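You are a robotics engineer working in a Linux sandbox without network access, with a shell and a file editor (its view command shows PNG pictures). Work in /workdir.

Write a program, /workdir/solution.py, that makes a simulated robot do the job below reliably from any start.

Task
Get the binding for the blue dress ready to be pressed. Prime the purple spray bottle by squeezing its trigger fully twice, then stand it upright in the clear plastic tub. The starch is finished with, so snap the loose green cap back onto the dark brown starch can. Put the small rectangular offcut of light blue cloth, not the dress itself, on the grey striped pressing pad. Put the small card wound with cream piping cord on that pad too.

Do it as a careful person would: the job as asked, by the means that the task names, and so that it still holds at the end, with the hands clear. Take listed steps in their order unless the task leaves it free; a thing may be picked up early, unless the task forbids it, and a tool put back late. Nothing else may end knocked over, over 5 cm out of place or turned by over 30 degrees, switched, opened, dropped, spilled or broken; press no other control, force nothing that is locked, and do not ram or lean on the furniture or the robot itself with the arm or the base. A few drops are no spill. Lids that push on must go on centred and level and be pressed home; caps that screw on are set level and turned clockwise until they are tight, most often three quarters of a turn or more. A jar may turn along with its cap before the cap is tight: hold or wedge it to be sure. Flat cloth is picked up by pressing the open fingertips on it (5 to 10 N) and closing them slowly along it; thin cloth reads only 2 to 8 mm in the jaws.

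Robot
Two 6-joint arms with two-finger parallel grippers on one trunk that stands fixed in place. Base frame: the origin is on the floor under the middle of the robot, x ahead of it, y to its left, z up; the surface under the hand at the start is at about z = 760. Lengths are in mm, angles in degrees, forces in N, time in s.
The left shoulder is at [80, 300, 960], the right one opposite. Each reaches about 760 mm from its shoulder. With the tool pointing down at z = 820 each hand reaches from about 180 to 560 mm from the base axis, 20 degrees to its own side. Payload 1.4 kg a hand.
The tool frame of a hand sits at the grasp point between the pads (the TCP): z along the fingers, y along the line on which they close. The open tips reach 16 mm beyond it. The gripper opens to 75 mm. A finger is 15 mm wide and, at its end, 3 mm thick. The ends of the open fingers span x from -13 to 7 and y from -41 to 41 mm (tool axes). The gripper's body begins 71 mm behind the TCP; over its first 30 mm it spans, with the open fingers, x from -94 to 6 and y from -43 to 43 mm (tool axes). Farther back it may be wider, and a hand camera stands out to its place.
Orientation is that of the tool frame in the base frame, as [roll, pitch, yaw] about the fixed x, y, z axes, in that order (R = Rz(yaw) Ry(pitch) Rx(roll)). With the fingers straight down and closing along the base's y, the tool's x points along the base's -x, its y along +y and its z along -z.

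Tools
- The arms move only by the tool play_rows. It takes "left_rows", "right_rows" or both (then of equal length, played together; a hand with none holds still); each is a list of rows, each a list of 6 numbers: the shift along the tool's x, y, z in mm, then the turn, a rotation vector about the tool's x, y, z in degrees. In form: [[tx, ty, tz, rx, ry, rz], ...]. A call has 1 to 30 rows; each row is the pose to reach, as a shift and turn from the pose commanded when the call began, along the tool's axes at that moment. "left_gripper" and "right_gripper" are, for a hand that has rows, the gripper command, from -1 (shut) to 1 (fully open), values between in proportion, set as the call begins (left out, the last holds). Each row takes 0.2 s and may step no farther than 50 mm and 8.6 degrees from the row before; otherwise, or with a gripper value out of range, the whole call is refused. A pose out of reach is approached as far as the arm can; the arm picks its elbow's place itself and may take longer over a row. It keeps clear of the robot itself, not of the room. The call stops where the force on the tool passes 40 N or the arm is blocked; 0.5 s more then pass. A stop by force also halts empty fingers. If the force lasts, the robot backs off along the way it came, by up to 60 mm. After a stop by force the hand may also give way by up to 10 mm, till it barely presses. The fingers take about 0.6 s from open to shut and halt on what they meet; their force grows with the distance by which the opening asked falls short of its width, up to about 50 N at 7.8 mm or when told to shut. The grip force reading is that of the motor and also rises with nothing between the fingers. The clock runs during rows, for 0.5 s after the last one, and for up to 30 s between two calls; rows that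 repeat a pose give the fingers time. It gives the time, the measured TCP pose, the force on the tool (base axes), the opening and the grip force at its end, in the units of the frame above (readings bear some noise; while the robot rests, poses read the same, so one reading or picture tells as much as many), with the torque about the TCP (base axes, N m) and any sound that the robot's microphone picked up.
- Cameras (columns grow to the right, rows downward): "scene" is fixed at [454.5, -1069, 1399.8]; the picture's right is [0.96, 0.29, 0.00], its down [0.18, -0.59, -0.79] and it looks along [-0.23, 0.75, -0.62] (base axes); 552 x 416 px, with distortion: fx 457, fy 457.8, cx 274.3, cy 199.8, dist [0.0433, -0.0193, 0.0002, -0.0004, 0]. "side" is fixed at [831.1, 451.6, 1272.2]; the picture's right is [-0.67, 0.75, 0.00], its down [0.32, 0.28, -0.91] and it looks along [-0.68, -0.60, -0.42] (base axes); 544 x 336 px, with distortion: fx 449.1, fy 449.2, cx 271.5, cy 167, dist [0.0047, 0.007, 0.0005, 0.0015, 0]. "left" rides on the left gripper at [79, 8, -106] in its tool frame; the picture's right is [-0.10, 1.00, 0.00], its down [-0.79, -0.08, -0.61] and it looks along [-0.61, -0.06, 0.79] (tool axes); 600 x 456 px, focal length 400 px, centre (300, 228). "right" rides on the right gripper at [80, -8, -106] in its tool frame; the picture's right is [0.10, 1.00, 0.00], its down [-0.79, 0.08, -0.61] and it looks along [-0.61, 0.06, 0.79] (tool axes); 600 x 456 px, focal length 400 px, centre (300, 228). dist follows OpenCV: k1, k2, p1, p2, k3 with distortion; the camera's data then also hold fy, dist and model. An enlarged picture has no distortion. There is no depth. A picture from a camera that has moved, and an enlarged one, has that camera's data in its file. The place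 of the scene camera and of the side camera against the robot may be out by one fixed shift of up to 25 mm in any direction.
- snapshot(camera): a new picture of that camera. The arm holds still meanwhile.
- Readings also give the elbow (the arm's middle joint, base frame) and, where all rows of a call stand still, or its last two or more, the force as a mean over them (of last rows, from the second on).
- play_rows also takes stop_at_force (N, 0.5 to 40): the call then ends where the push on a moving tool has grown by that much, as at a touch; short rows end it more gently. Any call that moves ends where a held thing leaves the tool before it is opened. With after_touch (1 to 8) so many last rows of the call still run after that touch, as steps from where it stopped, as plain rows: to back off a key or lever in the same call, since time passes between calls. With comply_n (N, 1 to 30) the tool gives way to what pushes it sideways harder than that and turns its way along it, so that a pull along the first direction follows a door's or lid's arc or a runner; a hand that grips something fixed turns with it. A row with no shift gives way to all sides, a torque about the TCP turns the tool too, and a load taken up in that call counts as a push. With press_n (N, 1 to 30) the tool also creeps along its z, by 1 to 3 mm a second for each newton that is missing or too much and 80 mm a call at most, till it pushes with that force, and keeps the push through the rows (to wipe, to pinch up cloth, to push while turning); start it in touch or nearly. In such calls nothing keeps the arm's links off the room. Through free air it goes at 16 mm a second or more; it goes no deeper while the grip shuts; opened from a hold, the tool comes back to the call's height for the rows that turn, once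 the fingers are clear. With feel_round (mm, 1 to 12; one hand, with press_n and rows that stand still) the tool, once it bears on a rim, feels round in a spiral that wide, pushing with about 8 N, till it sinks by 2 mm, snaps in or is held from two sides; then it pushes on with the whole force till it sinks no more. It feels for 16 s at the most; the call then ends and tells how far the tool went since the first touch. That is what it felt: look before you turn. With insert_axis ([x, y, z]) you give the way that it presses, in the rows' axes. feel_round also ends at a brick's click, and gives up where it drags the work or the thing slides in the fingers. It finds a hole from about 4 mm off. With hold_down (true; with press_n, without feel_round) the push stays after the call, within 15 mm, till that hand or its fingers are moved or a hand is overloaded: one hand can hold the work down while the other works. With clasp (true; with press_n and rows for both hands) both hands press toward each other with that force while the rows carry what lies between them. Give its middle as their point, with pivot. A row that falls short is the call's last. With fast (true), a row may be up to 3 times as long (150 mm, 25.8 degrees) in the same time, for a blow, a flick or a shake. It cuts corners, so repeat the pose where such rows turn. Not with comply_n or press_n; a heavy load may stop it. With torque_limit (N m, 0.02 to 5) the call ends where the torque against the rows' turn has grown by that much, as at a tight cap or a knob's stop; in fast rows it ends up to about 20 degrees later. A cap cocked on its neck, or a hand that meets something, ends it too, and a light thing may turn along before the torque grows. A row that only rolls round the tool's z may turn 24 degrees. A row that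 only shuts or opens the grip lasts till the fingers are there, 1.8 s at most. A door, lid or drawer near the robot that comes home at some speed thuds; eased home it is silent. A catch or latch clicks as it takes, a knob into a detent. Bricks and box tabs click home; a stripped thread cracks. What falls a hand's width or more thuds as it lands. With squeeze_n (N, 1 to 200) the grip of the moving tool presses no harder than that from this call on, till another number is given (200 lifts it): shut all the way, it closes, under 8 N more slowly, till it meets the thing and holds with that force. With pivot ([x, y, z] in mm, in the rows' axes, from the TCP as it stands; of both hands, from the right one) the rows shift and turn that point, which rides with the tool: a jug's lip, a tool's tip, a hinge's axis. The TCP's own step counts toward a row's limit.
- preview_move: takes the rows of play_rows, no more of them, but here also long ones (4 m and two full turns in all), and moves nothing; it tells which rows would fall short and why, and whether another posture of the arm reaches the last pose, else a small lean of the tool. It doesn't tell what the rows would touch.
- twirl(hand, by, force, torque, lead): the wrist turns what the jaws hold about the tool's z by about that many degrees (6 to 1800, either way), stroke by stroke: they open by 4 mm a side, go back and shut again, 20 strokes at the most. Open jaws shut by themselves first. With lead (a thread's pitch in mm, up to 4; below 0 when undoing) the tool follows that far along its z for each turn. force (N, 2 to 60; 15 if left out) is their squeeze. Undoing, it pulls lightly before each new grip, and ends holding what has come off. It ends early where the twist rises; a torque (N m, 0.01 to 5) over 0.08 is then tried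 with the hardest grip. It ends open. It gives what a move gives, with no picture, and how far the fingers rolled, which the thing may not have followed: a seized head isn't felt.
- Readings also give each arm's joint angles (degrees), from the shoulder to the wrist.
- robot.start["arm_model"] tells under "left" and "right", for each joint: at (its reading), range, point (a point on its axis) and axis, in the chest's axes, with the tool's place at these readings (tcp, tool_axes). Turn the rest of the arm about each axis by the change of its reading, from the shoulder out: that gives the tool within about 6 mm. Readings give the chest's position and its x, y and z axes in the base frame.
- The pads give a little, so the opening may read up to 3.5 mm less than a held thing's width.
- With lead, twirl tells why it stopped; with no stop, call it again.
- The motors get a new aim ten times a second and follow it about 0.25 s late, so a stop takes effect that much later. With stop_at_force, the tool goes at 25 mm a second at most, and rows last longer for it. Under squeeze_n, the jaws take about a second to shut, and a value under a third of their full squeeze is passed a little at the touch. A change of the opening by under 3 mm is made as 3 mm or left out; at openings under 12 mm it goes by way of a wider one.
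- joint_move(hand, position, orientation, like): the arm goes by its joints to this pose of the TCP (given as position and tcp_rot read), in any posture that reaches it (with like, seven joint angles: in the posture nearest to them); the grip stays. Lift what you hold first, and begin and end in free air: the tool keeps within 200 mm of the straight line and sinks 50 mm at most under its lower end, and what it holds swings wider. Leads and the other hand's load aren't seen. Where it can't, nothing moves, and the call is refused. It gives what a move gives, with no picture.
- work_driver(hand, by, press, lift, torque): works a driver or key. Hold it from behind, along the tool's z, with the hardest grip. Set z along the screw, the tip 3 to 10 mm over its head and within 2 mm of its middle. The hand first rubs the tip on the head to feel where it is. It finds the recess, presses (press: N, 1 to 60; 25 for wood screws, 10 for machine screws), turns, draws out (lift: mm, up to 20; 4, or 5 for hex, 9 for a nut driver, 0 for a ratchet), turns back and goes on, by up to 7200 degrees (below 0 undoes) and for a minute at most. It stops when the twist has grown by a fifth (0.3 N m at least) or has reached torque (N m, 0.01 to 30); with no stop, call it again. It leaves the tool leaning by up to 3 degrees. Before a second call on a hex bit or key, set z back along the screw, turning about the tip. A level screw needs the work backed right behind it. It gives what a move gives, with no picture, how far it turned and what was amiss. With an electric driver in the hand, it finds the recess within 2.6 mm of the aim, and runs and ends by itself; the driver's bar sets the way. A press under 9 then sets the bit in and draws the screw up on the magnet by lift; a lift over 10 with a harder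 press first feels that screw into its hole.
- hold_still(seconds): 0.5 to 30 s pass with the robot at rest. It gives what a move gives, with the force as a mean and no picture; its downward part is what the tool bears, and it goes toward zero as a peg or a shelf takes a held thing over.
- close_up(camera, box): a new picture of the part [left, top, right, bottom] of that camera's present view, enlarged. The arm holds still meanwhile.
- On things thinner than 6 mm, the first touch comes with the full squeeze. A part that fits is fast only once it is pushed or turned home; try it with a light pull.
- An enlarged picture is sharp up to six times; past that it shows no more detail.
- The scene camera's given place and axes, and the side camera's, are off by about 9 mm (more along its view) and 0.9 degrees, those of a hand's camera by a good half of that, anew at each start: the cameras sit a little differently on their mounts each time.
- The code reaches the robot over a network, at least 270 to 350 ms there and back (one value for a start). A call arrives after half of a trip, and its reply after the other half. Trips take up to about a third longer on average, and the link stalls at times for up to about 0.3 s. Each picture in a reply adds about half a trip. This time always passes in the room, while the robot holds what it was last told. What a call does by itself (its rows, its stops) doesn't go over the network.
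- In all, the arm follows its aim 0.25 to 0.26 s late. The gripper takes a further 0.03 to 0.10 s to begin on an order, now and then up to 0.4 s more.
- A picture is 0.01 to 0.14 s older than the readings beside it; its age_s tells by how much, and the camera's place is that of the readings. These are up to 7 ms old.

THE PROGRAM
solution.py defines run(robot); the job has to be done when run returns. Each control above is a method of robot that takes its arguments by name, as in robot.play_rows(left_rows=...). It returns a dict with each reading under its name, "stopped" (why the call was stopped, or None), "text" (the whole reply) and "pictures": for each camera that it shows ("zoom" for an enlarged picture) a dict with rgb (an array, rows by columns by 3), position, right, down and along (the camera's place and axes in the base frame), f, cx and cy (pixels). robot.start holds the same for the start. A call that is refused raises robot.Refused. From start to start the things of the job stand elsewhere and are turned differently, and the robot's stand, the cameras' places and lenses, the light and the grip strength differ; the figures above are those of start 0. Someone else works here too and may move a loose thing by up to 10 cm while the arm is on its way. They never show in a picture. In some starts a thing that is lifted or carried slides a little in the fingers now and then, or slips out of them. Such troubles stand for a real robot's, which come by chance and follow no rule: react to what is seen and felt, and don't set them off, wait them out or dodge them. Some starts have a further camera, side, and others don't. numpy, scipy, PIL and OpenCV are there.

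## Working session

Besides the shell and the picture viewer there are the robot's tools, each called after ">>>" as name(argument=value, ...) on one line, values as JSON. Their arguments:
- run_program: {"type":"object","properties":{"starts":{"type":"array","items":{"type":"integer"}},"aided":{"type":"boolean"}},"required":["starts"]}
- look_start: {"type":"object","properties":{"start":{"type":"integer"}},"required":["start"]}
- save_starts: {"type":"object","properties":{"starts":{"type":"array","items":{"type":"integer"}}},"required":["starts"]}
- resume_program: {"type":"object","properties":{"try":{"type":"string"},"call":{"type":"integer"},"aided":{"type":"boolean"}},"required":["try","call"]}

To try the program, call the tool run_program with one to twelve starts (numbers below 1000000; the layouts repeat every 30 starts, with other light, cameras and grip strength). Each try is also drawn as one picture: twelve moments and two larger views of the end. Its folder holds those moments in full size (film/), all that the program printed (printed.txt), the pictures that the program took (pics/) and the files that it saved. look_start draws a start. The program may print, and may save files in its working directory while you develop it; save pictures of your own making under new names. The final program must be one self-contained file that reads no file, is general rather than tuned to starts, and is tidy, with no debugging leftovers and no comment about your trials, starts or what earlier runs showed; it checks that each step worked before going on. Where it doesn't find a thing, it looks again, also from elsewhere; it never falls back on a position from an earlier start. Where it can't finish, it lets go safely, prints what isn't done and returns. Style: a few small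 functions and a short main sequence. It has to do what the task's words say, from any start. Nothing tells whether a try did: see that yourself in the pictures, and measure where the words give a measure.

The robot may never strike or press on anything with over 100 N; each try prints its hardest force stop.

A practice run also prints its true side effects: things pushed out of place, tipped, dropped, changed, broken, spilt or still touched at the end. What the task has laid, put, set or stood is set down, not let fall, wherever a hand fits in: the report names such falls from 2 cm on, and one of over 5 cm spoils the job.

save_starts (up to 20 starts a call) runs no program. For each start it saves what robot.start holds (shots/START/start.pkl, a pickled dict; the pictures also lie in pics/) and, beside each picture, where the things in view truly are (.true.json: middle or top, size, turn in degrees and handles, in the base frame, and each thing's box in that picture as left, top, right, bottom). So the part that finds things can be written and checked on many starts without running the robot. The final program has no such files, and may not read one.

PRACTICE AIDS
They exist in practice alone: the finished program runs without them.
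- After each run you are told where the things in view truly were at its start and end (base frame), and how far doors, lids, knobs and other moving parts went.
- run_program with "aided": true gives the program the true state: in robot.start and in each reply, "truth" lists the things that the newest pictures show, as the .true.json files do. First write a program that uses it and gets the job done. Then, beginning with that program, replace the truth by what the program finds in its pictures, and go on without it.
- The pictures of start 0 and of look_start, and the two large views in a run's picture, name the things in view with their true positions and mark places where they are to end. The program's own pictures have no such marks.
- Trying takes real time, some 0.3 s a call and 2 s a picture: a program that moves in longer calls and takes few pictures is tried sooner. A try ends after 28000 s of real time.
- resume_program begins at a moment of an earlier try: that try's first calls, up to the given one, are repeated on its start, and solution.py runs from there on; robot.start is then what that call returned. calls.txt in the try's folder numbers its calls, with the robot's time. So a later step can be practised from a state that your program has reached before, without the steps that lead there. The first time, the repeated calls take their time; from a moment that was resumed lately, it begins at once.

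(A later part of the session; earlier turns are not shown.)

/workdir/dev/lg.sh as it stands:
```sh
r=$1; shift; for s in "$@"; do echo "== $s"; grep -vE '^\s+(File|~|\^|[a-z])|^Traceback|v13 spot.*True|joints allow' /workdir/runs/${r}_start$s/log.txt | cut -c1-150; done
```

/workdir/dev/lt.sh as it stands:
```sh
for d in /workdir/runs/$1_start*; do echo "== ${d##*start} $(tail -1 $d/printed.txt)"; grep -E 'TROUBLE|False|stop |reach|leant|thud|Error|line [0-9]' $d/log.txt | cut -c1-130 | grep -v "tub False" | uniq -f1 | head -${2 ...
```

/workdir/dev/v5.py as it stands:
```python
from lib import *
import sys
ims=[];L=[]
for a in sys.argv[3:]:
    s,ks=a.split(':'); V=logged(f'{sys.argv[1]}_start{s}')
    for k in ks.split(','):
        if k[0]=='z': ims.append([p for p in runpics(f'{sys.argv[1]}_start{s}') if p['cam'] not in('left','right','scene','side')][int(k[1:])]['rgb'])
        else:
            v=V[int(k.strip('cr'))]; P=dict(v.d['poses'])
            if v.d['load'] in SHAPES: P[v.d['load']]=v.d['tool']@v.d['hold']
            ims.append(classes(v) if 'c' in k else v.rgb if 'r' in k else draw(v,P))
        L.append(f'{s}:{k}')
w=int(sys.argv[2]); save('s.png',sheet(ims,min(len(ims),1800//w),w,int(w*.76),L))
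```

>>> run_program(starts=[174,175,176,177,178,179,180,181,182,183,184,185])

```text
start 174: the program ran to its end; ended at 507 s after 223 calls; force stops 0; side effects: none; picture: runs/027_start174/film.png
truly, at the start (base frame, mm): small spray bottle middle [481.0, 104.0, 861.0], turned -43.0 degrees; small spray bottle trigger middle [460.0, 125.0, 918.0], turned to -0.0 degrees (shut 0.0, open 20.0); notions tub top [410.0, 280.0, 764.0], turned -4.0 degrees; starch can middle [461.0, 1.0, 823.0], turned -1.0 degrees; blue offcut middle [605.0, -54.0, 761.0], its own corners [[518.0, -114.0, 761.0], [685.0, -109.0, 767.0], [691.0, -4.0, 760.0], [524.0, -7.0, 760.0]], 100% lying open; pressing pad top [483.0, -260.0, 781.0], turned 0.0 degrees; card of piping cord middle [311.0, -29.0, 775.0], turned -110.0 degrees; starch can cap middle [340.0, 140.0, 777.0], turned -90.0 degrees; spray button middle [461.0, 1.0, 891.0], slid to -0.0 (shut 0.0, open 2.0); notions tub middle [410.0, 280.0, 785.0], turned 0.0 degrees; pressing pad middle [483.0, -260.0, 772.0], turned 0.0 degrees
truly, at the end (base frame, mm): small spray bottle middle [402.0, 278.0, 865.0], turned 0.0 degrees; small spray bottle trigger middle [372.0, 279.0, 921.0], turned to -0.0 degrees (shut 0.0, open 20.0); notions tub top [410.0, 280.0, 763.0], turned -4.0 degrees; starch can middle [461.0, 1.0, 823.0], turned -1.0 degrees; blue offcut middle [511.0, -262.0, 788.0], its own corners [[457.0, -300.0, 800.0], [569.0, -300.0, 795.0], [592.0, -223.0, 781.0], [471.0, -217.0, 781.0]], 67% lying open; pressing pad top [483.0, -260.0, 781.0], turned 0.0 degrees; card of piping cord middle [373.0, -186.0, 794.0], turned -109.0 degrees; notions tub middle [410.0, 280.0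, 785.0], turned 0.0 degrees; pressing pad middle [483.0, -260.0, 772.0], turned 0.0 degrees; spray button middle [461.0, 1.0, 891.0], slid to -0.0 (shut 0.0, open 2.0); starch can cap middle [461.0, 1.0, 884.0], turned -120.0 degrees
truly, parts that move: small spray bottle trigger turns from 0 (shut) to 20 (open) degrees: -0 at the start, -0 to 20 on the way, -0 at the end; spray button slides from 0 (shut) to 2 (open) mm: -0 at the start, -0 to -0 on the way, -0 at the end; bobbin cover slides from 0 (shut) to 38 (open) mm: 0 at the start, 0 to 0 on the way, 0 at the end; start button slides from 0 (shut) to 2 (open) mm: -0 at the start, -0 to -0 on the way, -0 at the end; reverse lever slides from 0 (shut) to 12 (open) mm: -0 at the start, -0 to -0 on the way, -0 at the end; presser foot lever turns from 0 (shut) to 20 (open) degrees: 14 at the start, 14 to 14 on the way, 14 at the end; stitch pattern dial turns from 0 (shut) to 90 (open) degrees: 0 at the start, 0 to 0 on the way, 0 at the end; stitch length dial turns from 0 (shut) to 180 (open) degrees: 0 at the start, 0 to 0 on the way, 0 at the end
Trouble: there is no clear way for the cap.
All done.

start 175: the program ran to its end; ended at 427 s after 193 calls; force stops 0; side effects: none; picture: runs/027_start175/film.png
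truly, at the start (base frame, mm): small spray bottle middle [475.0, 49.0, 861.0], turned 86.0 degrees; small spray bottle trigger middle [473.0, 19.0, 918.0], turned to -0.0 degrees (shut 0.0, open 20.0); notions tub top [410.0, 180.0, 764.0], turned -4.0 degrees; starch can middle [387.0, -53.0, 823.0], turned -55.0 degrees; blue offcut middle [602.0, -155.0, 763.0], its own corners [[518.0, -214.0, 773.0], [679.0, -213.0, 764.0], [688.0, -108.0, 760.0], [527.0, -109.0, 781.0]], 100% lying open; pressing pad top [483.0, -360.0, 781.0], turned 0.0 degrees; card of piping cord middle [499.0, -145.0, 775.0], turned 82.0 degrees; spray button middle [387.0, -53.0, 891.0], slid to -0.0 (shut 0.0, open 2.0); starch can cap middle [340.0, 40.0, 777.0], turned -90.0 degrees; notions tub middle [410.0, 180.0, 785.0], turned 0.0 degrees; pressing pad middle [483.0, -360.0, 772.0], turned 0.0 degrees; marker pen middle [350.0, 500.0, 769.0], turned -90.0 degrees
truly, at the end (base frame, mm): small spray bottle middle [402.0, 178.0, 865.0], turned 0.0 degrees; small spray bottle trigger middle [372.0, 178.0, 921.0], turned to -0.0 degrees (shut 0.0, open 20.0); notions tub top [410.0, 180.0, 763.0], turned -4.0 degrees; starch can middle [389.0, -53.0, 823.0], turned -55.0 degrees; blue offcut middle [494.0, -357.0, 788.0], its own corners [[401.0, -370.0, 787.0], [556.0, -415.0, 784.0], [565.0, -340.0, 781.0], [435.0, -294.0, 780.0]], 79% lying open; pressing pad top [483.0, -360.0, 781.0], turned 0.0 degrees; card of piping cord middle [376.0, -290.0, 794.0], turned 82.0 degrees; spray button middle [389.0, -53.0, 891.0], slid to -0.0 (shut 0.0, open 2.0); starch can cap middle [389.0, -53.0, 884.0], turned -105.0 degrees; notions tub middle [410.0, 180.0, 785.0], turned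 0.0 degrees; marker pen middle [350.0, 500.0, 769.0], turned -90.0 degrees; pressing pad middle [483.0, -360.0, 772.0], turned 0.0 degrees
truly, parts that move: small spray bottle trigger turns from 0 (shut) to 20 (open) degrees: -0 at the start, -0 to 20 on the way, -0 at the end; spray button slides from 0 (shut) to 2 (open) mm: -0 at the start, -0 to -0 on the way, -0 at the end; bobbin cover slides from 0 (shut) to 38 (open) mm: 0 at the start, 0 to 0 on the way, 0 at the end; start button slides from 0 (shut) to 2 (open) mm: -0 at the start, -0 to -0 on the way, -0 at the end; reverse lever slides from 0 (shut) to 12 (open) mm: -0 at the start, -0 to -0 on the way, -0 at the end; stitch pattern dial turns from 0 (shut) to 90 (open) degrees: 0 at the start, 0 to 0 on the way, 0 at the end; stitch length dial turns from 0 (shut) to 180 (open) degrees: 0 at the start, 0 to 0 on the way, 0 at the end; middle desk pedestal drawer slides from 0 (shut) to 455 (open) mm: 0 at the start, 0 to 0 on the way, 0 at the end
All done.

start 176: the program ran to its end; ended at 459 s after 210 calls; force stops 0; side effects: none; picture: runs/027_start176/film.png
truly, at the start (base frame, mm): small spray bottle middle [461.0, -63.0, 861.0], turned 114.0 degrees; small spray bottle trigger middle [473.0, -90.0, 918.0], turned to -0.0 degrees (shut 0.0, open 20.0); notions tub top [410.0, 180.0, 764.0], turned -4.0 degrees; starch can middle [303.0, -69.0, 823.0], turned 104.0 degrees; blue offcut middle [605.0, -154.0, 761.0], its own corners [[518.0, -214.0, 761.0], [685.0, -208.0, 767.0], [691.0, -104.0, 760.0], [524.0, -107.0, 760.0]], 100% lying open; pressing pad top [483.0, -360.0, 781.0], turned 0.0 degrees; card of piping cord middle [410.0, -180.0, 775.0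], turned -90.0 degrees; spray button middle [303.0, -69.0, 891.0], slid to -0.0 (shut 0.0, open 2.0); starch can cap middle [340.0, 40.0, 777.0], turned -90.0 degrees; notions tub middle [410.0, 180.0, 785.0], turned 0.0 degrees; pressing pad middle [483.0, -360.0, 772.0], turned 0.0 degrees
truly, at the end (base frame, mm): small spray bottle middle [423.0, 173.0, 865.0], turned 179.0 degrees; small spray bottle trigger middle [453.0, 173.0, 921.0], turned to -0.0 degrees (shut 0.0, open 20.0); notions tub top [410.0, 180.0, 763.0], turned -4.0 degrees; starch can middle [303.0, -69.0, 823.0], turned 104.0 degrees; blue offcut middle [522.0, -346.0, 789.0], its own corners [[471.0, -351.0, 781.0], [593.0, -386.0, 793.0], [592.0, -297.0, 782.0], [475.0, -346.0, 782.0]], 61% lying open; pressing pad top [483.0, -360.0, 781.0], turned 0.0 degrees; card of piping cord middle [410.0, -286.0, 794.0], turned -90.0 degrees; spray button middle [303.0, -69.0, 891.0], slid to -0.0 (shut 0.0, open 2.0); starch can cap middle [303.0, -69.0, 884.0], turned -132.0 degrees; notions tub middle [410.0, 180.0, 785.0], turned 0.0 degrees; marker pen middle [350.0, 500.0, 769.0], turned -90.0 degrees; pressing pad middle [483.0, -360.0, 772.0], turned 0.0 degrees
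truly, parts that move: small spray bottle trigger turns from 0 (shut) to 20 (open) degrees: -0 at the start, -0 to 20 on the way, -0 at the end; spray button slides from 0 (shut) to 2 (open) mm: -0 at the start, -0 to -0 on the way, -0 at the end; bobbin cover slides from 0 (shut) to 38 (open) mm: 0 at the start, 0 to 0 on the way, 0 at the end
All done.

start 177: the program ran to its end; ended at 505 s after 221 calls; force stops 0; side effects: none; picture: runs/027_start177/film.png
truly, at the start (base frame, mm): small spray bottle middle [511.0, 36.0, 861.0], turned -5.0 degrees; small spray bottle trigger middle [481.0, 38.0, 918.0], turned to -0.0 degrees (shut 0.0, open 20.0); notions tub top [460.0, 230.0, 764.0], turned -4.0 degrees; starch can middle [394.0, -53.0, 823.0], turned -90.0 degrees; blue offcut middle [655.0, -104.0, 761.0], its own corners [[568.0, -163.0, 761.0], [735.0, -159.0, 767.0], [741.0, -54.0, 760.0], [574.0, -57.0, 760.0]], 100% lying open; pressing pad top [533.0, -310.0, 781.0], turned 0.0 degrees; card of piping cord middle [486.0, -34.0, 775.0], turned 180.0 degrees; spray button middle [394.0, -53.0, 891.0], slid to -0.0 (shut 0.0, open 2.0); starch can cap middle [390.0, 90.0, 777.0], turned -90.0 degrees; notions tub middle [460.0, 230.0, 785.0], turned 0.0 degrees; pressing pad middle [533.0, -310.0, 772.0], turned 0.0 degrees
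truly, at the end (base frame, mm): small spray bottle middle [451.0, 226.0, 865.0], turned -1.0 degrees; small spray bottle trigger middle [421.0, 227.0, 921.0], turned to -0.0 degrees (shut 0.0, open 20.0); notions tub top [460.0, 230.0, 763.0], turned -4.0 degrees; starch can middle [394.0, -53.0, 823.0], turned -91.0 degrees; blue offcut middle [564.0, -292.0, 785.0], its own corners [[484.0, -355.0, 793.0], [646.0, -328.0, 787.0], [630.0, -224.0, 780.0], [522.0, -272.0, 781.0]], 86% lying open; pressing pad top [533.0, -310.0, 781.0], turned 0.0 degrees; card of piping cord middle [456.0, -236.0, 794.0], turned 163.0 degrees; spray button middle [394.0, -53.0, 891.0], slid to -0.0 (shut 0.0, open 2.0); starch can cap middle [394.0, -53.0, 884.0], turned -127.0 degrees; notions tub middle [460.0, 230.0, 785.0], turned 0.0 degrees; marker pen middle [400.0, 550.0, 769.0], turned -90.0 degrees; pressing pad middle [533.0, -310.0, 772.0], turned 0.0 degrees
truly, parts that move: small spray bottle trigger turns from 0 (shut) to 20 (open) degrees: -0 at the start, -0 to 20 on the way, -0 at the end; spray button slides from 0 (shut) to 2 (open) mm: -0 at the start, -0 to -0 on the way, -0 at the end; bobbin cover slides from 0 (shut) to 38 (open) mm: 0 at the start, 0 to 0 on the way, 0 at the end; reverse lever slides from 0 (shut) to 12 (open) mm: -0 at the start, -0 to -0 on the way, -0 at the end; presser foot lever turns from 0 (shut) to 20 (open) degrees: 14 at the start, 14 to 14 on the way, 14 at the end; stitch pattern dial turns from 0 (shut) to 90 (open) degrees: 0 at the start, 0 to 0 on the way, 0 at the end; stitch length dial turns from 0 (shut) to 180 (open) degrees: 0 at the start, 0 to 0 on the way, 0 at the end
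Trouble: the bottle slipped out of the fingers.
All done.

start 178: the program ran to its end; ended at 463 s after 207 calls; force stops 0; side effects: none; picture: runs/027_start178/film.png
truly, at the start (base frame, mm): small spray bottle middle [471.0, 132.0, 861.0], turned -18.0 degrees; small spray bottle trigger middle [443.0, 141.0, 918.0], turned to -0.0 degrees (shut 0.0, open 20.0); notions tub top [410.0, 280.0, 764.0], turned -4.0 degrees; starch can middle [305.0, 54.0, 823.0], turned 17.0 degrees; blue offcut middle [605.0, -54.0, 761.0], its own corners [[518.0, -114.0, 761.0], [685.0, -109.0, 767.0], [691.0, -4.0, 760.0], [524.0, -7.0, 760.0]], 100% lying open; pressing pad top [483.0, -260.0, 781.0], turned 0.0 degrees; card of piping cord middle [453.0, -58.0, 775.0], turned 95.0 degrees; spray button middle [305.0, 54.0, 891.0], slid to -0.0 (shut 0.0, open 2.0); starch can cap middle [340.0, 140.0, 777.0], turned -90.0 degrees; notions tub middle [410.0, 280.0, 785.0], turned 0.0 degrees; pressing pad middle [483.0, -260.0, 772.0], turned 0.0 degrees
truly, at the end (base frame, mm): small spray bottle middle [405.0, 277.0, 865.0], turned 0.0 degrees; small spray bottle trigger middle [375.0, 277.0, 921.0], turned to -0.0 degrees (shut 0.0, open 20.0); notions tub top [410.0, 280.0, 763.0], turned -4.0 degrees; starch can middle [305.0, 54.0, 823.0], turned 17.0 degrees; blue offcut middle [521.0, -257.0, 787.0], its own corners [[438.0, -284.0, 782.0], [583.0, -295.0, 782.0], [590.0, -201.0, 780.0], [477.0, -246.0, 781.0]], 73% lying open; pressing pad top [483.0, -260.0, 781.0], turned 0.0 degrees; card of piping cord middle [414.0, -186.0, 794.0], turned 96.0 degrees; spray button middle [305.0, 54.0, 891.0], slid to -0.0 (shut 0.0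, open 2.0); starch can cap middle [305.0, 54.0, 884.0], turned -137.0 degrees; notions tub middle [410.0, 280.0, 785.0], turned 0.0 degrees; pressing pad middle [483.0, -260.0, 772.0], turned 0.0 degrees; marker pen middle [350.0, 600.0, 769.0], turned -90.0 degrees
truly, parts that move: small spray bottle trigger turns from 0 (shut) to 20 (open) degrees: -0 at the start, -0 to 20 on the way, -0 at the end; spray button slides from 0 (shut) to 2 (open) mm: -0 at the start, -0 to -0 on the way, -0 at the end; bobbin cover slides from 0 (shut) to 38 (open) mm: 0 at the start, 0 to 0 on the way, 0 at the end; start button slides from 0 (shut) to 2 (open) mm: -0 at the start, -0 to -0 on the way, -0 at the end; middle desk pedestal drawer slides from 0 (shut) to 455 (open) mm: 0 at the start, 0 to 0 on the way, 0 at the end; reverse lever slides from 0 (shut) to 12 (open) mm: -0 at the start, -0 to -0 on the way, -0 at the end; stitch pattern dial turns from 0 (shut) to 90 (open) degrees: 0 at the start, 0 to 0 on the way, 0 at the end; stitch length dial turns from 0 (shut) to 180 (open) degrees: 0 at the start, 0 to 0 on the way, 0 at the end
All done.

start 179: the program ran to its end; ended at 452 s after 208 calls; force stops 0; side effects: none; picture: runs/027_start179/film.png
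truly, at the start (base frame, mm): small spray bottle middle [424.0, 37.0, 861.0], turned 27.0 degrees; small spray bottle trigger middle [397.0, 23.0, 918.0], turned to -0.0 degrees (shut 0.0, open 20.0); notions tub top [360.0, 230.0, 764.0], turned -4.0 degrees; starch can middle [281.0, -98.0, 823.0], turned -162.0 degrees; blue offcut middle [555.0, -104.0, 761.0], its own corners [[468.0, -164.0, 761.0], [635.0, -159.0, 767.0], [641.0, -54.0, 760.0], [474.0, -57.0, 760.0]], 100% lying open; pressing pad top [433.0, -310.0, 781.0], turned 0.0 degrees; card of piping cord middle [420.0, -99.0, 775.0], turned 141.0 degrees; spray button middle [281.0, -98.0, 891.0], slid to -0.0 (shut 0.0, open 2.0); starch can cap middle [290.0, 90.0, 777.0], turned -90.0 degrees; notions tub middle [360.0, 230.0, 785.0], turned 0.0 degrees; pressing pad middle [433.0, -310.0, 772.0], turned 0.0 degrees; sewing machine plug middle [600.0, -500.0, 809.0], turned -90.0 degrees
truly, at the end (base frame, mm): small spray bottle middle [348.0, 228.0, 865.0], turned 0.0 degrees; small spray bottle trigger middle [318.0, 228.0, 921.0], turned to -0.0 degrees (shut 0.0, open 20.0); notions tub top [360.0, 230.0, 763.0], turned -4.0 degrees; starch can middle [282.0, -98.0, 823.0], turned -162.0 degrees; blue offcut middle [451.0, -305.0, 787.0], its own corners [[365.0, -337.0, 784.0], [518.0, -366.0, 787.0], [527.0, -263.0, 786.0], [414.0, -254.0, 780.0]], 79% lying open; pressing pad top [433.0, -310.0, 781.0], turned 0.0 degrees; card of piping cord middle [321.0, -233.0, 794.0], turned 142.0 degrees; spray button middle [282.0, -98.0, 891.0], slid to -0.0 (shut 0.0, open 2.0); starch can cap middle [282.0, -98.0, 884.0], turned -75.0 degrees; notions tub middle [360.0, 230.0, 785.0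], turned 0.0 degrees; pressing pad middle [433.0, -310.0, 772.0], turned 0.0 degrees; marker pen middle [300.0, 550.0, 769.0], turned -90.0 degrees
truly, parts that move: small spray bottle trigger turns from 0 (shut) to 20 (open) degrees: -0 at the start, -0 to 20 on the way, -0 at the end; spray button slides from 0 (shut) to 2 (open) mm: -0 at the start, -0 to -0 on the way, -0 at the end; bobbin cover slides from 0 (shut) to 38 (open) mm: 0 at the start, 0 to 0 on the way, 0 at the end; start button slides from 0 (shut) to 2 (open) mm: -0 at the start, -0 to -0 on the way, -0 at the end; reverse lever slides from 0 (shut) to 12 (open) mm: -0 at the start, -0 to -0 on the way, -0 at the end; stitch pattern dial turns from 0 (shut) to 90 (open) degrees: 0 at the start, 0 to 0 on the way, 0 at the end; stitch length dial turns from 0 (shut) to 180 (open) degrees: 0 at the start, 0 to 0 on the way, 0 at the end
All done.

start 180: the program ran to its end; ended at 471 s after 203 calls; force stops 0; side effects: none; picture: runs/027_start180/film.png
truly, at the start (base frame, mm): small spray bottle middle [378.0, -247.0, 861.0], turned 22.0 degrees; small spray bottle trigger middle [350.0, -258.0, 918.0], turned to -0.0 degrees (shut 0.0, open 20.0); notions tub top [453.0, -127.0, 764.0], turned -49.0 degrees; starch can middle [223.0, -211.0, 823.0], turned 21.0 degrees; blue offcut middle [355.0, -501.0, 761.0], its own corners [[250.0, -482.0, 761.0], [372.0, -597.0, 767.0], [451.0, -527.0, 760.0], [330.0, -411.0, 760.0]], 100% lying open; pressing pad top [122.0, -560.0, 781.0], turned -45.0 degrees; card of piping cord middle [250.0, -399.0, 775.0], turned 129.0 degrees; spray button middle [223.0, -211.0, 891.0], slid to -0.0 (shut 0.0, open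 2.0); starch can cap middle [304.0, -177.0, 777.0], turned -135.0 degrees; pressing pad middle [122.0, -560.0, 772.0], turned -45.0 degrees; notions tub middle [453.0, -127.0, 785.0], turned -45.0 degrees; marker pen middle [636.0, 141.0, 769.0], turned -135.0 degrees
truly, at the end (base frame, mm): small spray bottle middle [439.0, -127.0, 865.0], turned -16.0 degrees; small spray bottle trigger middle [411.0, -119.0, 921.0], turned to -0.0 degrees (shut 0.0, open 20.0); notions tub top [453.0, -127.0, 763.0], turned -49.0 degrees; starch can middle [223.0, -211.0, 823.0], turned 21.0 degrees; blue offcut middle [147.0, -563.0, 785.0], its own corners [[46.0, -535.0, 788.0], [168.0, -636.0, 786.0], [239.0, -592.0, 781.0], [133.0, -534.0, 786.0]], 85% lying open; pressing pad top [122.0, -560.0, 781.0], turned -45.0 degrees; card of piping cord middle [-12.0, -531.0, 797.0], turned 135.0 degrees; spray button middle [223.0, -211.0, 891.0], slid to -0.0 (shut 0.0, open 2.0); starch can cap middle [223.0, -211.0, 884.0], turned -90.0 degrees; pressing pad middle [122.0, -560.0, 772.0], turned -45.0 degrees; notions tub middle [453.0, -127.0, 785.0], turned -45.0 degrees
truly, parts that move: small spray bottle trigger turns from 0 (shut) to 20 (open) degrees: -0 at the start, -0 to 20 on the way, -0 at the end; spray button slides from 0 (shut) to 2 (open) mm: -0 at the start, -0 to -0 on the way, -0 at the end; top desk pedestal drawer slides from 0 (shut) to 455 (open) mm: 0 at the start, 0 to 0 on the way, 0 at the end; bobbin cover slides from 0 (shut) to 38 (open) mm: 0 at the start, 0 to 0 on the way, 0 at the end; start button slides from 0 (shut) to 2 (open) mm: -0 at the start, -0 to -0 on the way, -0 at the end; middle desk pedestal drawer slides from 0 (shut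) to 455 (open) mm: 0 at the start, 0 to 0 on the way, 0 at the end; reverse lever slides from 0 (shut) to 12 (open) mm: -0 at the start, -0 to -0 on the way, -0 at the end; presser foot lever turns from 0 (shut) to 20 (open) degrees: 14 at the start, 14 to 14 on the way, 14 at the end
Trouble: the bottle slipped out of the fingers.
Trouble: the card slipped out of the fingers.
All done.

start 181: the program ran to its end; ended at 407 s after 172 calls; force stops 0; side effects: none; picture: runs/027_start181/film.png
truly, at the start (base frame, mm): small spray bottle middle [435.0, 185.0, 861.0], turned -178.0 degrees; small spray bottle trigger middle [465.0, 186.0, 918.0], turned to -0.0 degrees (shut 0.0, open 20.0); notions tub top [410.0, 280.0, 764.0], turned -4.0 degrees; starch can middle [337.0, 21.0, 823.0], turned 2.0 degrees; blue offcut middle [605.0, -54.0, 761.0], its own corners [[518.0, -114.0, 761.0], [685.0, -109.0, 767.0], [691.0, -4.0, 760.0], [524.0, -7.0, 760.0]], 100% lying open; pressing pad top [483.0, -260.0, 781.0], turned 0.0 degrees; card of piping cord middle [441.0, 55.0, 775.0], turned 168.0 degrees; spray button middle [337.0, 21.0, 891.0], slid to -0.0 (shut 0.0, open 2.0); marker pen middle [350.0, 600.0, 769.0], turned -90.0 degrees; starch can cap middle [340.0, 140.0, 777.0], turned -90.0 degrees; notions tub middle [410.0, 280.0, 785.0], turned 0.0 degrees; pressing pad middle [483.0, -260.0, 772.0], turned 0.0 degrees; purple clip jaw middle [350.0, 798.0, 772.0], turned to -0.0 degrees (shut 0.0, open 32.0); fabric clip middle [350.0, 797.0, 764.0], turned -90.0 degrees
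truly, at the end (base frame, mm): small spray bottle middle [418.0, 278.0, 865.0], turned 180.0 degrees; small spray bottle trigger middle [448.0, 278.0, 921.0], turned to -0.0 degrees (shut 0.0, open 20.0); notions tub top [410.0, 280.0, 763.0], turned -4.0 degrees; starch can middle [337.0, 21.0, 823.0], turned 2.0 degrees; blue offcut middle [524.0, -253.0, 786.0], its own corners [[457.0, -267.0, 782.0], [599.0, -305.0, 783.0], [603.0, -199.0, 780.0], [476.0, -240.0, 781.0]], 80% lying open; pressing pad top [483.0, -260.0, 781.0], turned 0.0 degrees; card of piping cord middle [408.0, -184.0, 794.0], turned 168.0 degrees; spray button middle [337.0, 21.0, 891.0], slid to -0.0 (shut 0.0, open 2.0); starch can cap middle [337.0, 21.0, 884.0], turned -135.0 degrees; notions tub middle [410.0, 280.0, 785.0], turned 0.0 degrees; pressing pad middle [483.0, -260.0, 772.0], turned 0.0 degrees; marker pen middle [350.0, 600.0, 769.0], turned -90.0 degrees
truly, parts that move: small spray bottle trigger turns from 0 (shut) to 20 (open) degrees: -0 at the start, -0 to 20 on the way, -0 at the end; spray button slides from 0 (shut) to 2 (open) mm: -0 at the start, -0 to -0 on the way, -0 at the end; purple clip jaw turns from 0 (shut) to 32 (open) degrees: -0 at the start, -0 to -0 on the way, -0 at the end; bobbin cover slides from 0 (shut) to 38 (open) mm: 0 at the start, 0 to 0 on the way, 0 at the end; start button slides from 0 (shut) to 2 (open) mm: -0 at the start, -0 to -0 on the way, -0 at the end; reverse lever slides from 0 (shut) to 12 (open) mm: -0 at the start, -0 to -0 on the way, -0 at the end; stitch pattern dial turns from 0 (shut) to 90 (open) degrees: 0 at the start, 0 to 0 on the way, 0 at the end; stitch length dial turns from 0 (shut) to 180 (open)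 degrees: 0 at the start, 0 to 0 on the way, 0 at the end
All done.

start 182: the program ran to its end; ended at 459 s after 207 calls; force stops 0; side effects: none; picture: runs/027_start182/film.png
truly, at the start (base frame, mm): small spray bottle middle [512.0, 42.0, 861.0], turned -124.0 degrees; small spray bottle trigger middle [529.0, 66.0, 918.0], turned to -0.0 degrees (shut 0.0, open 20.0); notions tub top [460.0, 230.0, 764.0], turned -4.0 degrees; starch can middle [398.0, 1.0, 823.0], turned 113.0 degrees; blue offcut middle [655.0, -104.0, 761.0], its own corners [[568.0, -164.0, 761.0], [735.0, -159.0, 767.0], [741.0, -54.0, 760.0], [574.0, -57.0, 760.0]], 100% lying open; pressing pad top [533.0, -310.0, 781.0], turned 0.0 degrees; card of piping cord middle [447.0, -89.0, 775.0], turned -95.0 degrees; spray button middle [398.0, 1.0, 891.0], slid to -0.0 (shut 0.0, open 2.0); marker pen middle [400.0, 550.0, 769.0], turned -90.0 degrees; starch can cap middle [390.0, 90.0, 777.0], turned -90.0 degrees; notions tub middle [460.0, 230.0, 785.0], turned 0.0 degrees; pressing pad middle [533.0, -310.0, 772.0], turned 0.0 degrees; purple clip jaw middle [400.0, 748.0, 772.0], turned to -0.0 degrees (shut 0.0, open 32.0); fabric clip middle [400.0, 747.0, 764.0], turned -90.0 degrees
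truly, at the end (base frame, mm): small spray bottle middle [473.0, 226.0, 865.0], turned 180.0 degrees; small spray bottle trigger middle [503.0, 226.0, 921.0], turned to -0.0 degrees (shut 0.0, open 20.0); notions tub top [460.0, 230.0, 763.0], turned -4.0 degrees; starch can middle [398.0, 1.0, 823.0], turned 114.0 degrees; blue offcut middle [570.0, -299.0, 787.0], its own corners [[504.0, -327.0, 782.0], [629.0, -342.0, 782.0], [649.0, -251.0, 780.0], [522.0, -309.0, 785.0]], 72% lying open; pressing pad top [533.0, -310.0, 781.0], turned 0.0 degrees; card of piping cord middle [460.0, -239.0, 794.0], turned -96.0 degrees; notions tub middle [460.0, 230.0, 785.0], turned 0.0 degrees; spray button middle [398.0, 1.0, 891.0], slid to -0.0 (shut 0.0, open 2.0); starch can cap middle [398.0, 1.0, 884.0], turned -75.0 degrees; marker pen middle [400.0, 550.0, 769.0], turned -90.0 degrees; pressing pad middle [533.0, -310.0, 772.0], turned 0.0 degrees
truly, parts that move: small spray bottle trigger turns from 0 (shut) to 20 (open) degrees: -0 at the start, -0 to 20 on the way, -0 at the end; spray button slides from 0 (shut) to 2 (open) mm: -0 at the start, -0 to -0 on the way, -0 at the end; purple clip jaw turns from 0 (shut) to 32 (open) degrees: -0 at the start, -0 to -0 on the way, -0 at the end; top desk pedestal drawer slides from 0 (shut) to 455 (open) mm: 0 at the start, 0 to 0 on the way, 0 at the end; bobbin cover slides from 0 (shut) to 38 (open) mm: 0 at the start, 0 to 0 on the way, 0 at the end; reverse lever slides from 0 (shut) to 12 (open) mm: -0 at the start, -0 to -0 on the way, -0 at the end; stitch pattern dial turns from 0 (shut) to 90 (open) degrees: 0 at the start, 0 to 0 on the way, 0 at the end; stitch length dial turns from 0 (shut) to 180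 (open) degrees: 0 at the start, 0 to 0 on the way, 0 at the end
All done.

start 183: the program ran to its end; ended at 453 s after 211 calls; force stops 0; side effects: none; picture: runs/027_start183/film.png
truly, at the start (base frame, mm): small spray bottle middle [395.0, 80.0, 861.0], turned -165.0 degrees; small spray bottle trigger middle [424.0, 88.0, 918.0], turned to -0.0 degrees (shut 0.0, open 20.0); notions tub top [360.0, 230.0, 764.0], turned -4.0 degrees; starch can middle [264.0, -100.0, 823.0], turned -30.0 degrees; blue offcut middle [555.0, -104.0, 761.0], its own corners [[468.0, -164.0, 761.0], [635.0, -159.0, 767.0], [641.0, -54.0, 760.0], [474.0, -57.0, 760.0]], 100% lying open; pressing pad top [433.0, -310.0, 781.0], turned 0.0 degrees; card of piping cord middle [424.0, -101.0, 775.0], turned -110.0 degrees; spray button middle [264.0, -100.0, 891.0], slid to -0.0 (shut 0.0, open 2.0); marker pen middle [300.0, 550.0, 769.0], turned -90.0 degrees; pressing pad middle [433.0, -310.0, 772.0], turned 0.0 degrees; starch can cap middle [290.0, 90.0, 777.0], turned -90.0 degrees; notions tub middle [360.0, 230.0, 785.0], turned 0.0 degrees; fabric clip middle [300.0, 747.0, 764.0], turned -90.0 degrees; sewing pin middle [510.0, 715.0, 761.0], turned 78.0 degrees
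truly, at the end (base frame, mm): small spray bottle middle [352.0, 234.0, 865.0], turned -180.0 degrees; small spray bottle trigger middle [382.0, 234.0, 921.0], turned to -0.0 degrees (shut 0.0, open 20.0); notions tub top [360.0, 230.0, 763.0], turned -4.0 degrees; starch can middle [263.0, -101.0, 823.0], turned -30.0 degrees; blue offcut middle [454.0, -307.0, 787.0], its own corners [[357.0, -317.0, 782.0], [503.0, -349.0, 783.0], [542.0, -282.0, 781.0], [432.0, -274.0, 781.0]], 73% lying open; pressing pad top [433.0, -310.0, 781.0], turned 0.0 degrees; card of piping cord middle [311.0, -238.0, 794.0], turned -140.0 degrees; starch can cap middle [263.0, -101.0, 884.0], turned -75.0 degrees; notions tub middle [360.0, 230.0, 785.0], turned 0.0 degrees; pressing pad middle [433.0, -310.0, 772.0], turned 0.0 degrees; marker pen middle [300.0, 550.0, 769.0], turned -90.0 degrees
truly, parts that move: small spray bottle trigger turns from 0 (shut) to 20 (open) degrees: -0 at the start, -0 to 20 on the way, -0 at the end; spray button slides from 0 (shut) to 2 (open) mm: -0 at the start, -0 to -0 on the way, -0 at the end; bobbin cover slides from 0 (shut) to 38 (open) mm: 0 at the start, 0 to 0 on the way, 0 at the end; start button slides from 0 (shut) to 2 (open) mm: -0 at the start, -0 to -0 on the way, -0 at the end; stitch length dial turns from 0 (shut) to 180 (open) degrees: 0 at the start, 0 to 0 on the way, 0 at the end; reverse lever slides from 0 (shut) to 12 (open) mm: -0 at the start, -0 to -0 on the way, -0 at the end
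Trouble: the bottle slipped out of the fingers.
All done.

start 184: the program ran to its end; ended at 433 s after 197 calls; force stops 0; side effects: none; picture: runs/027_start184/film.png
truly, at the start (base frame, mm): small spray bottle middle [427.0, 38.0, 861.0], turned -36.0 degrees; small spray bottle trigger middle [402.0, 56.0, 918.0], turned to -0.0 degrees (shut 0.0, open 20.0); notions tub top [360.0, 230.0, 764.0], turned -4.0 degrees; starch can middle [262.0, -78.0, 823.0], turned -158.0 degrees; blue offcut middle [555.0, -104.0, 761.0], its own corners [[468.0, -164.0, 761.0], [635.0, -159.0, 767.0], [641.0, -54.0, 760.0], [474.0, -57.0, 760.0]], 100% lying open; pressing pad top [433.0, -310.0, 781.0], turned 0.0 degrees; card of piping cord middle [428.0, -68.0, 775.0], turned 110.0 degrees; spray button middle [262.0, -78.0, 891.0], slid to -0.0 (shut 0.0, open 2.0); starch can cap middle [290.0, 90.0, 777.0], turned -90.0 degrees; notions tub middle [360.0, 230.0, 785.0], turned 0.0 degrees; pressing pad middle [433.0, -310.0, 772.0], turned 0.0 degrees
truly, at the end (base frame, mm): small spray bottle middle [349.0, 225.0, 865.0], turned -1.0 degrees; small spray bottle trigger middle [319.0, 226.0, 921.0], turned to -0.0 degrees (shut 0.0, open 20.0); notions tub top [360.0, 230.0, 763.0], turned -4.0 degrees; starch can middle [262.0, -78.0, 823.0], turned -158.0 degrees; blue offcut middle [467.0, -298.0, 788.0], its own corners [[376.0, -299.0, 781.0], [529.0, -353.0, 783.0], [554.0, -262.0, 787.0], [430.0, -272.0, 781.0]], 64% lying open; pressing pad top [433.0, -310.0, 781.0], turned 0.0 degrees; card of piping cord middle [325.0, -237.0, 794.0], turned 110.0 degrees; spray button middle [262.0, -78.0, 891.0], slid to -0.0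 (shut 0.0, open 2.0); starch can cap middle [262.0, -78.0, 884.0], turned -89.0 degrees; notions tub middle [360.0, 230.0, 785.0], turned 0.0 degrees; pressing pad middle [433.0, -310.0, 772.0], turned 0.0 degrees
truly, parts that move: small spray bottle trigger turns from 0 (shut) to 20 (open) degrees: -0 at the start, -0 to 20 on the way, -0 at the end; spray button slides from 0 (shut) to 2 (open) mm: -0 at the start, -0 to -0 on the way, -0 at the end; top desk pedestal drawer slides from 0 (shut) to 455 (open) mm: 0 at the start, 0 to 0 on the way, 0 at the end; bobbin cover slides from 0 (shut) to 38 (open) mm: 0 at the start, 0 to 0 on the way, 0 at the end; start button slides from 0 (shut) to 2 (open) mm: -0 at the start, -0 to -0 on the way, -0 at the end; middle desk pedestal drawer slides from 0 (shut) to 455 (open) mm: 0 at the start, 0 to 0 on the way, 0 at the end; reverse lever slides from 0 (shut) to 12 (open) mm: -0 at the start, -0 to -0 on the way, -0 at the end; stitch pattern dial turns from 0 (shut) to 90 (open) degrees: 0 at the start, 0 to 0 on the way, 0 at the end
All done.

start 185: the program ran to its end; ended at 464 s after 221 calls; force stops 0; side effects: none; picture: runs/027_start185/film.png
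truly, at the start (base frame, mm): small spray bottle middle [496.0, 36.0, 861.0], turned -109.0 degrees; small spray bottle trigger middle [506.0, 64.0, 918.0], turned to -0.0 degrees (shut 0.0, open 20.0); notions tub top [410.0, 180.0, 764.0], turned -4.0 degrees; starch can middle [333.0, -41.0, 823.0], turned 111.0 degrees; blue offcut middle [605.0, -154.0, 761.0], its own corners [[518.0, -214.0, 761.0], [685.0, -209.0, 767.0], [691.0, -104.0, 760.0], [524.0, -107.0, 760.0]], 100% lying open; pressing pad top [483.0, -360.0, 781.0], turned 0.0 degrees; card of piping cord middle [482.0, -161.0, 775.0], turned -10.0 degrees; spray button middle [333.0, -41.0, 891.0], slid to -0.0 (shut 0.0, open 2.0); starch can cap middle [340.0, 40.0, 777.0], turned -90.0 degrees; notions tub middle [410.0, 180.0, 785.0], turned 0.0 degrees; pressing pad middle [483.0, -360.0, 772.0], turned 0.0 degrees
truly, at the end (base frame, mm): small spray bottle middle [418.0, 173.0, 865.0], turned 179.0 degrees; small spray bottle trigger middle [448.0, 173.0, 921.0], turned to -0.0 degrees (shut 0.0, open 20.0); notions tub top [410.0, 180.0, 763.0], turned -4.0 degrees; starch can middle [333.0, -41.0, 823.0], turned 111.0 degrees; blue offcut middle [507.0, -352.0, 787.0], its own corners [[459.0, -364.0, 782.0], [582.0, -388.0, 788.0], [582.0, -297.0, 780.0], [445.0, -335.0, 781.0]], 75% lying open; pressing pad top [483.0, -360.0, 781.0], turned 0.0 degrees; card of piping cord middle [369.0, -285.0, 794.0], turned -9.0 degrees; spray button middle [333.0, -41.0, 891.0], slid to -0.0 (shut 0.0, open 2.0); starch can cap middle [333.0, -41.0, 884.0], turned -75.0 degrees; notions tub middle [410.0, 180.0, 785.0], turned 0.0 degrees; pressing pad middle [483.0, -360.0, 772.0],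 turned 0.0 degrees
truly, parts that move: small spray bottle trigger turns from 0 (shut) to 20 (open) degrees: -0 at the start, -0 to 20 on the way, -0 at the end; spray button slides from 0 (shut) to 2 (open) mm: -0 at the start, -0 to -0 on the way, -0 at the end; bobbin cover slides from 0 (shut) to 38 (open) mm: 0 at the start, 0 to 0 on the way, 0 at the end; start button slides from 0 (shut) to 2 (open) mm: -0 at the start, -0 to -0 on the way, -0 at the end; stitch length dial turns from 0 (shut) to 180 (open) degrees: 0 at the start, 0 to 0 on the way, 0 at the end
Trouble: no hand gets at the trigger.
All done.
```

```bash
cd /workdir/dev; cp -r src src_027; bash lt.sh 027; for s in 177 180 183; do echo "-- $s"; grep -B4 -A3 "slipped" ../runs/027_start$s/log.txt | cut -c1-140; done; echo; grep -B8 -A14 "no clear way" ../runs/027_start174/log.txt | cut -c1-140;  echo; bash lg.sh 027 185 | head -30
```

```text
== 174 All done.
298 TROUBLE in carry there is no clear way for the cap
== 175 All done.
== 176 All done.
359 v45 spot cap 2 False 0.41 
== 177 All done.
181   stop left stopped in row 8 (left hand): the held thing left the tool; the commanded pose is now the measured one
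181 TROUBLE in check_hold the bottle slipped out of the fingers
400 TROUBLE in plan_move no hand can move the card from where it is
== 178 All done.
== 179 All done.
== 180 All done.
168   stop right stopped in row 6 (right hand): the held thing left the tool; the commanded pose is now the measured one
168 TROUBLE in check_hold the bottle slipped out of the fingers
177 v25 spot bottle 2 False 0.17 
300 v45 glance right can False [ 210.5 -213.7  759.9] y-0 l0.0 0.17
303 v46 glance right can False [ 210.4 -213.7  760. ] y-0 l0.0 0.1
410   stop right stopped in row 15 (right hand): the held thing left the tool; the commanded pose is now the measured one
410 TROUBLE in check_hold the card slipped out of the fingers
== 181 All done.
== 182 All done.
401 v48 spot offcut 2 False 0.73 
== 183 All done.
196   stop left stopped in row 6 (left hand): the held thing left the tool; the commanded pose is now the measured one
196 TROUBLE in check_hold the bottle slipped out of the fingers
== 184 All done.
== 185 All done.
124 TROUBLE in reach_for no hand gets at the trigger
-- 177
162 v22 glance left bottle True [515.6  30.4 759.7] y-9 l0.3 0.56
167 v23 glance left bottle True [518.4  29.4 758.2] y-10 l0.7 0.54
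175   grip 24.0 32.9
181   stop left stopped in row 8 (left hand): the held thing left the tool; the commanded pose is now the measured one
181 TROUBLE in check_hold the bottle slipped out of the fingers
190 v25 spot bottle 2 True 0.8 [510.1  49.3 760. ] y-7 l0.0
190 v25 spot tub 2 True 0.8 [461.7 225.1 760. ] y-1 l0.0
198 v27 spot tub 2 True 0.87 [462.5 224.3 760. ] y-1 l0.0
-- 180
156 v22 glance right bottle True [ 363.9 -248.4  759.4] y20 l0.4 0.56
161 v23 glance right bottle True [ 366.1 -247.1  758.4] y19 l0.5 0.58
164   grip 23.8 39.3
168   stop right stopped in row 6 (right hand): the held thing left the tool; the commanded pose is now the measured one
168 TROUBLE in check_hold the bottle slipped out of the fingers
177 v25 spot bottle 2 False 0.17 
184 v27 spot bottle 4 True 0.58 [ 367.  -249.1  760. ] y17 l0.0
184 v27 spot tub 4 True 0.88 [ 438.1 -131.1  760. ] y134 l0.0
--
395 v52 glance right card True [ 234.9 -402.6  756. ] y128 l0.1 0.76
400 v53 glance right card True [ 235.5 -403.1  754.7] y127 l0.2 0.72
404   grip 66.4 11.9
410   stop right stopped in row 15 (right hand): the held thing left the tool; the commanded pose is now the measured one
410 TROUBLE in check_hold the card slipped out of the fingers
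411   grip 34.5 0.0
419 v55 spot card 2 True 0.78 [ 239.  -514.3  781. ] y134 l0.0
419 v55 spot pad 2 True 0.67 [ 101.9 -559.5  760. ] y134 l0.0
-- 183
183 v27 glance left bottle True [388.  100.7 760.9] y-179 l0.3 0.73
188 v28 glance left bottle True [388.6 100.8 760.6] y-179 l0.3 0.55
192   grip 23.8 36.7
196   stop left stopped in row 6 (left hand): the held thing left the tool; the commanded pose is now the measured one
196 TROUBLE in check_hold the bottle slipped out of the fingers
205 v30 spot bottle 2 True 0.76 [384.9 101.3 760. ] y-178 l0.0
205 v30 spot tub 2 True 0.82 [357.  226.3 760. ] y180 l0.0
212 v32 spot tub 2 True 0.88 [358.1 226.4 760. ] y180 l0.0

251 v33 hold bottle 23.9 [ 90.7   1.7 157.7] [402.4 277.3 763.9] y-1 l0.4 
270 v35 spot bottle 2 True 0.55 [400.7 278.  764. ] y-0 l0.0
270 v35 spot tub 2 True 0.7 [400.3 279.7 760. ] y179 l0.0
270 ## stow_bottle True
270 plan cap right tilt 15 [ 59.  60. -34. -44.  -8. -31.] [449.9   0.1 866. ] y-45 l0.0
287 v36 glance right cap True [328.7 140.  759.3] y-0 l0.0 0.79
292 v37 glance right cap True [328.9 139.5 759. ] y-0 l0.1 0.61
298   grip 40.0 23.5
298 TROUBLE in carry there is no clear way for the cap
300 v38 hold cap 40.0 [ 0.5  0.  16. ] [328.4 138.3 780.4] y-0 l0.4 0.37
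302 v39 hold cap 40.0 [ 0.4 -0.  16. ] [329.5 139.7 778.4] y0 l0.1 0.36
304 v39 hold cap 40.0 [ 0.4 -0.  16. ] [330.4 141.  760.8] y0 l0.6 
323 v41 spot cap 2 True 0.78 [332.4 143.7 760. ] y0 l0.0
323 plan cap right tilt 25 [ 59.  51. -13. -67.  -1.  -2.] [449.9   0.1 866. ] y-30 l0.0
343 v42 glance right cap True [330.3 141.8 759.2] y0 l0.0 0.79
348 v43 glance right cap True [329.6 141.8 759.3] y0 l0.0 0.67
354   grip 40.3 22.1
361 v44 hold cap 40.3 [ 5.5 -0.2 19. ] [493.7  27.  914.2] y-30 l0.6 0.4
361 v45 glance right can True [451.6   5.7 760.2] y-0 l0.1 0.48
364 v46 hold cap 40.3 [ 5.5 -0.2 19. ] [495.6  28.7 912.6] y-30 l0.2 0.4
364 v46 glance right can True [449.9   1.6 759.7] y-0 l0.1 0.48
366 v47 hold cap 40.3 [ 5.5 -0.2 19.1] [472.2  12.  907.5] y-30 l0.1 0.4
366 v47 glance right can True [449.9   1.4 759.9] y-0 l0.1 0.47

== 185
68 plan bottle right tilt 40 [ 33.  40. -27. -47. -22. -30.] [479.9  50.5 760. ] y-165 l0.0
94 v14 glance right bottle True [491.3  25.6 759.8] y-108 l0.3 0.47
99 v15 glance right bottle True [490.8  26.8 759.3] y-108 l0.5 0.51
106   grip 24.1 36.9
111 v16 hold bottle 24.1 [116.3  -0.5 138.8] [473.7  44.1 773.2] y-165 l1.1 0.66
116 v17 hold bottle 24.1 [116.3  -0.5 138.8] [479.8  49.7 774.1] y-165 l0.1 0.66
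118 v17 hold bottle 24.1 [116.3  -0.5 138.8] [483.3  52.9 759.9] y-165 l0.5 
124 v18 glance right bottle True [479.7  51.6 761. ] y-164 l0.1 0.65
124 TROUBLE in reach_for no hand gets at the trigger
135 v20 spot bottle 2 True 0.79 [481.7  53.9 760. ] y-165 l0.0
135 plan bottle left tilt 40 [-37.  31. -12. -47. -30. -41.] [470.8  72.9 760. ] y180 l0.0
141 v21 glance left bottle True [481.5  53.4 761.2] y-165 l0.1 0.64
146 v22 glance left bottle True [482.6  53.7 760.9] y-164 l0.0 0.51
152   grip 24.1 33.5
154 v23 hold bottle 24.1 [115.8  -0.1 137.8] [465.5  73.2 773.7] y-180 l1.3 0.51
160 v24 hold bottle 24.1 [115.9  -0.2 138.7] [471.   72.4 772.7] y-180 l0.3 0.51
163 v24 hold bottle 24.1 [115.9  -0.2 138.7] [471.8  71.  760.5] y180 l0.3 
168 v25 glance left bottle True [467.4  70.3 762.3] y180 l0.2 0.6
176 v26 glance left bottle True [469.1  71.3 759.1] y180 l0.1 0.8
181 v27 glance left bottle True [468.8  70.2 758.6] y179 l0.1 0.75
187    heard: click
187   grip 52.2 26.0
188 v28 glance left bottle True [475.4  70.5 758.5] y-180 l0.1 0.76
198    heard: click
198   grip 51.8 26.2
199 v29 glance left bottle True [477.4  71.  758.3] y-179 l0.2 0.77
220 v31 spot bottle 2 True 0.77 [477.1  70.7 760. ] y-178 l0.0
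220 ## prime_bottle True
227 v33 spot tub 2 True 0.89 [408.5 181.6 760. ] y0 l0.0
```

```bash
cd /workdir/dev; bash lg.sh 027 180 | sed -n '18,200p'; python v5.py 027 450 180:24,25,26,27,45,46,54,55,58,59,60,61
```

```text
168 TROUBLE in check_hold the bottle slipped out of the fingers
177 v25 spot bottle 2 False 0.17 
184 v27 spot bottle 4 True 0.58 [ 367.  -249.1  760. ] y17 l0.0
184 v27 spot tub 4 True 0.88 [ 438.1 -131.1  760. ] y134 l0.0
192 v29 spot tub 2 True 0.89 [ 438.2 -132.2  760. ] y134 l0.0
192 plan bottle right tilt 30 [  9.  -9.  33. -59.  -3.  -7.] [ 438.2 -132.2  764. ] y-16 l0.0
201 v30 glance right bottle True [ 369.4 -249.   758.6] y17 l0.3 0.58
206 v31 glance right bottle True [ 370.7 -247.6  758.2] y17 l0.5 0.62
210   grip 23.8 40.1
217 v32 hold bottle 23.8 [ 91.4   0.5 161.1] [ 434.3 -131.7  839.8] y-15 l0.6 0.63
217 v33 glance right tub False [ 438.2 -132.2  760. ] y134 l0.0 0.0
231 v35 spot tub 2 True 0.71 [ 438.4 -133.4  760. ] y135 l0.0
243 v36 hold bottle 23.8 [ 92.1   0.1 161.5] [ 437.4 -133.4  837.7] y-15 l0.5 0.62
247 v36 hold bottle 23.8 [ 92.1   0.1 161.5] [ 435.3 -134.3  768.1] y-15 l0.2 
266 v38 spot bottle 2 True 0.69 [ 435.4 -135.1  764. ] y-16 l0.0
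266 v38 spot tub 2 True 0.82 [ 439.  -132.7  760. ] y134 l0.0
266 ## stow_bottle True
266 plan cap right tilt 10 [ 15.  22.  40. -61.  -8.  59.] [ 209.6 -214.4  866. ] y45 l0.0
277 v39 glance right cap True [ 291.6 -180.5  757.7] y0 l0.1 0.72
282 v40 glance right cap True [ 292.5 -180.   755.7] y0 l0.1 0.76
286   grip 40.6 22.8
292 v41 hold cap 40.6 [-6.5  0.3 22.4] [ 261.1 -213.1  910.4] y45 l0.2 0.57
292 v42 glance right can True [ 210.1 -212.9  758.5] y-0 l0.0 0.31
294 v43 hold cap 40.6 [-6.6  0.1 22.6] [ 258.9 -213.8  910.7] y45 l0.3 0.61
294 v43 glance right can True [ 209.8 -213.3  758.3] y-0 l0.0 0.32
297 v44 hold cap 40.6 [-6.5  0.2 22.5] [ 235.9 -214.3  909.5] y45 l0.3 0.57
297 v44 glance right can True [ 210.  -213.5  758.3] y-0 l0.0 0.31
300 v45 hold cap 40.6 [-6.5  0.2 22.5] [ 211.9 -214.3  906.9] y45 l0.4 0.57
300 v45 glance right can False [ 210.5 -213.7  759.9] y-0 l0.0 0.17
303 v46 hold cap 44.1 [-6.1 -0.1 22. ] [ 210.1 -214.2  878.6] y45 l0.3 0.52
303 v46 glance right can False [ 210.4 -213.7  760. ] y-0 l0.0 0.1
310   press 3 [ 1.  -0.1  0.9] [-1.9  0.1  1.6] 44.1
312   press 6 [1.8 0.  0.5] [-0.1  1.   5.9] 44.1
313   press 10 [ 2.  -0.2  0.3] [-1.1 -0.8  9.4] 44.1
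314    heard: snap
314   press 14 [ 2.2 -0.4 -0.2] [ 0.5 -0.1 13.3] 44.1
337 v48 spot cap 2 True 0.6 [ 210.  -214.7  865.1] y45 l0.0
337 ## cap_can True
337 pinch right [ 287.8 -472.   777. ] y-178 l155.0 [ 287.8 -472.   948. ] y-178 l155.0
351   press 8  [-2.   0.   7.3] 33.9
354   grip 2.0 8.7
356   grip 1.7 49.7
386 v51 spot offcut 2 True 0.6 [ 137.  -566.5  781. ] 13632
386 v51 spot pad 2 True 0.61 [ 101.1 -560.8  760. ] y135 l0.0
386 ## lay_offcut True
386 plan card right tilt 20 [-33.  29.  34. -48.  -2.   6.] [ -29.9 -536.8  781. ] y128 l0.0
395 v52 glance right card True [ 234.9 -402.6  756. ] y128 l0.1 0.76
400 v53 glance right card True [ 235.5 -403.1  754.7] y127 l0.2 0.72
404   grip 66.4 11.9
410   stop right stopped in row 15 (right hand): the held thing left the tool; the commanded pose is now the measured one
410 TROUBLE in check_hold the card slipped out of the fingers
411   grip 34.5 0.0
419 v55 spot card 2 True 0.78 [ 239.  -514.3  781. ] y134 l0.0
419 v55 spot pad 2 True 0.67 [ 101.9 -559.5  760. ] y134 l0.0
419 plan card right tilt 20 [-49.  39.   9. -34.   2.  -3.] [ -28.6 -533.6  781. ] y134 l0.0
429 v56 glance right card True [ 240.5 -517.1  775.3] y134 l0.0 0.76
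434 v57 glance right card True [ 241.5 -517.9  774. ] y135 l0.1 0.71
439   grip 59.7 12.0
444 v58 hold card 59.7 [-10.3  -0.   20. ] [ -27.9 -533.3  795.4] y134 l0.3 0.71
446 v59 hold card 59.7 [-10.3  -0.   20. ] [ -28.3 -533.7  795.3] y134 l0.2 0.71
449 v59 hold card 59.7 [-10.3  -0.   20. ] [ -28.3 -533.7  779.4] y134 l0.1 
466 v61 spot card 2 True 0.74 [ -26.7 -530.   781. ] y135 l0.0
466 v61 spot pad 2 True 0.58 [ 108.5 -562.7  760. ] y134 l0.0
466 ## lay_card True
471 end; cpu 57
```

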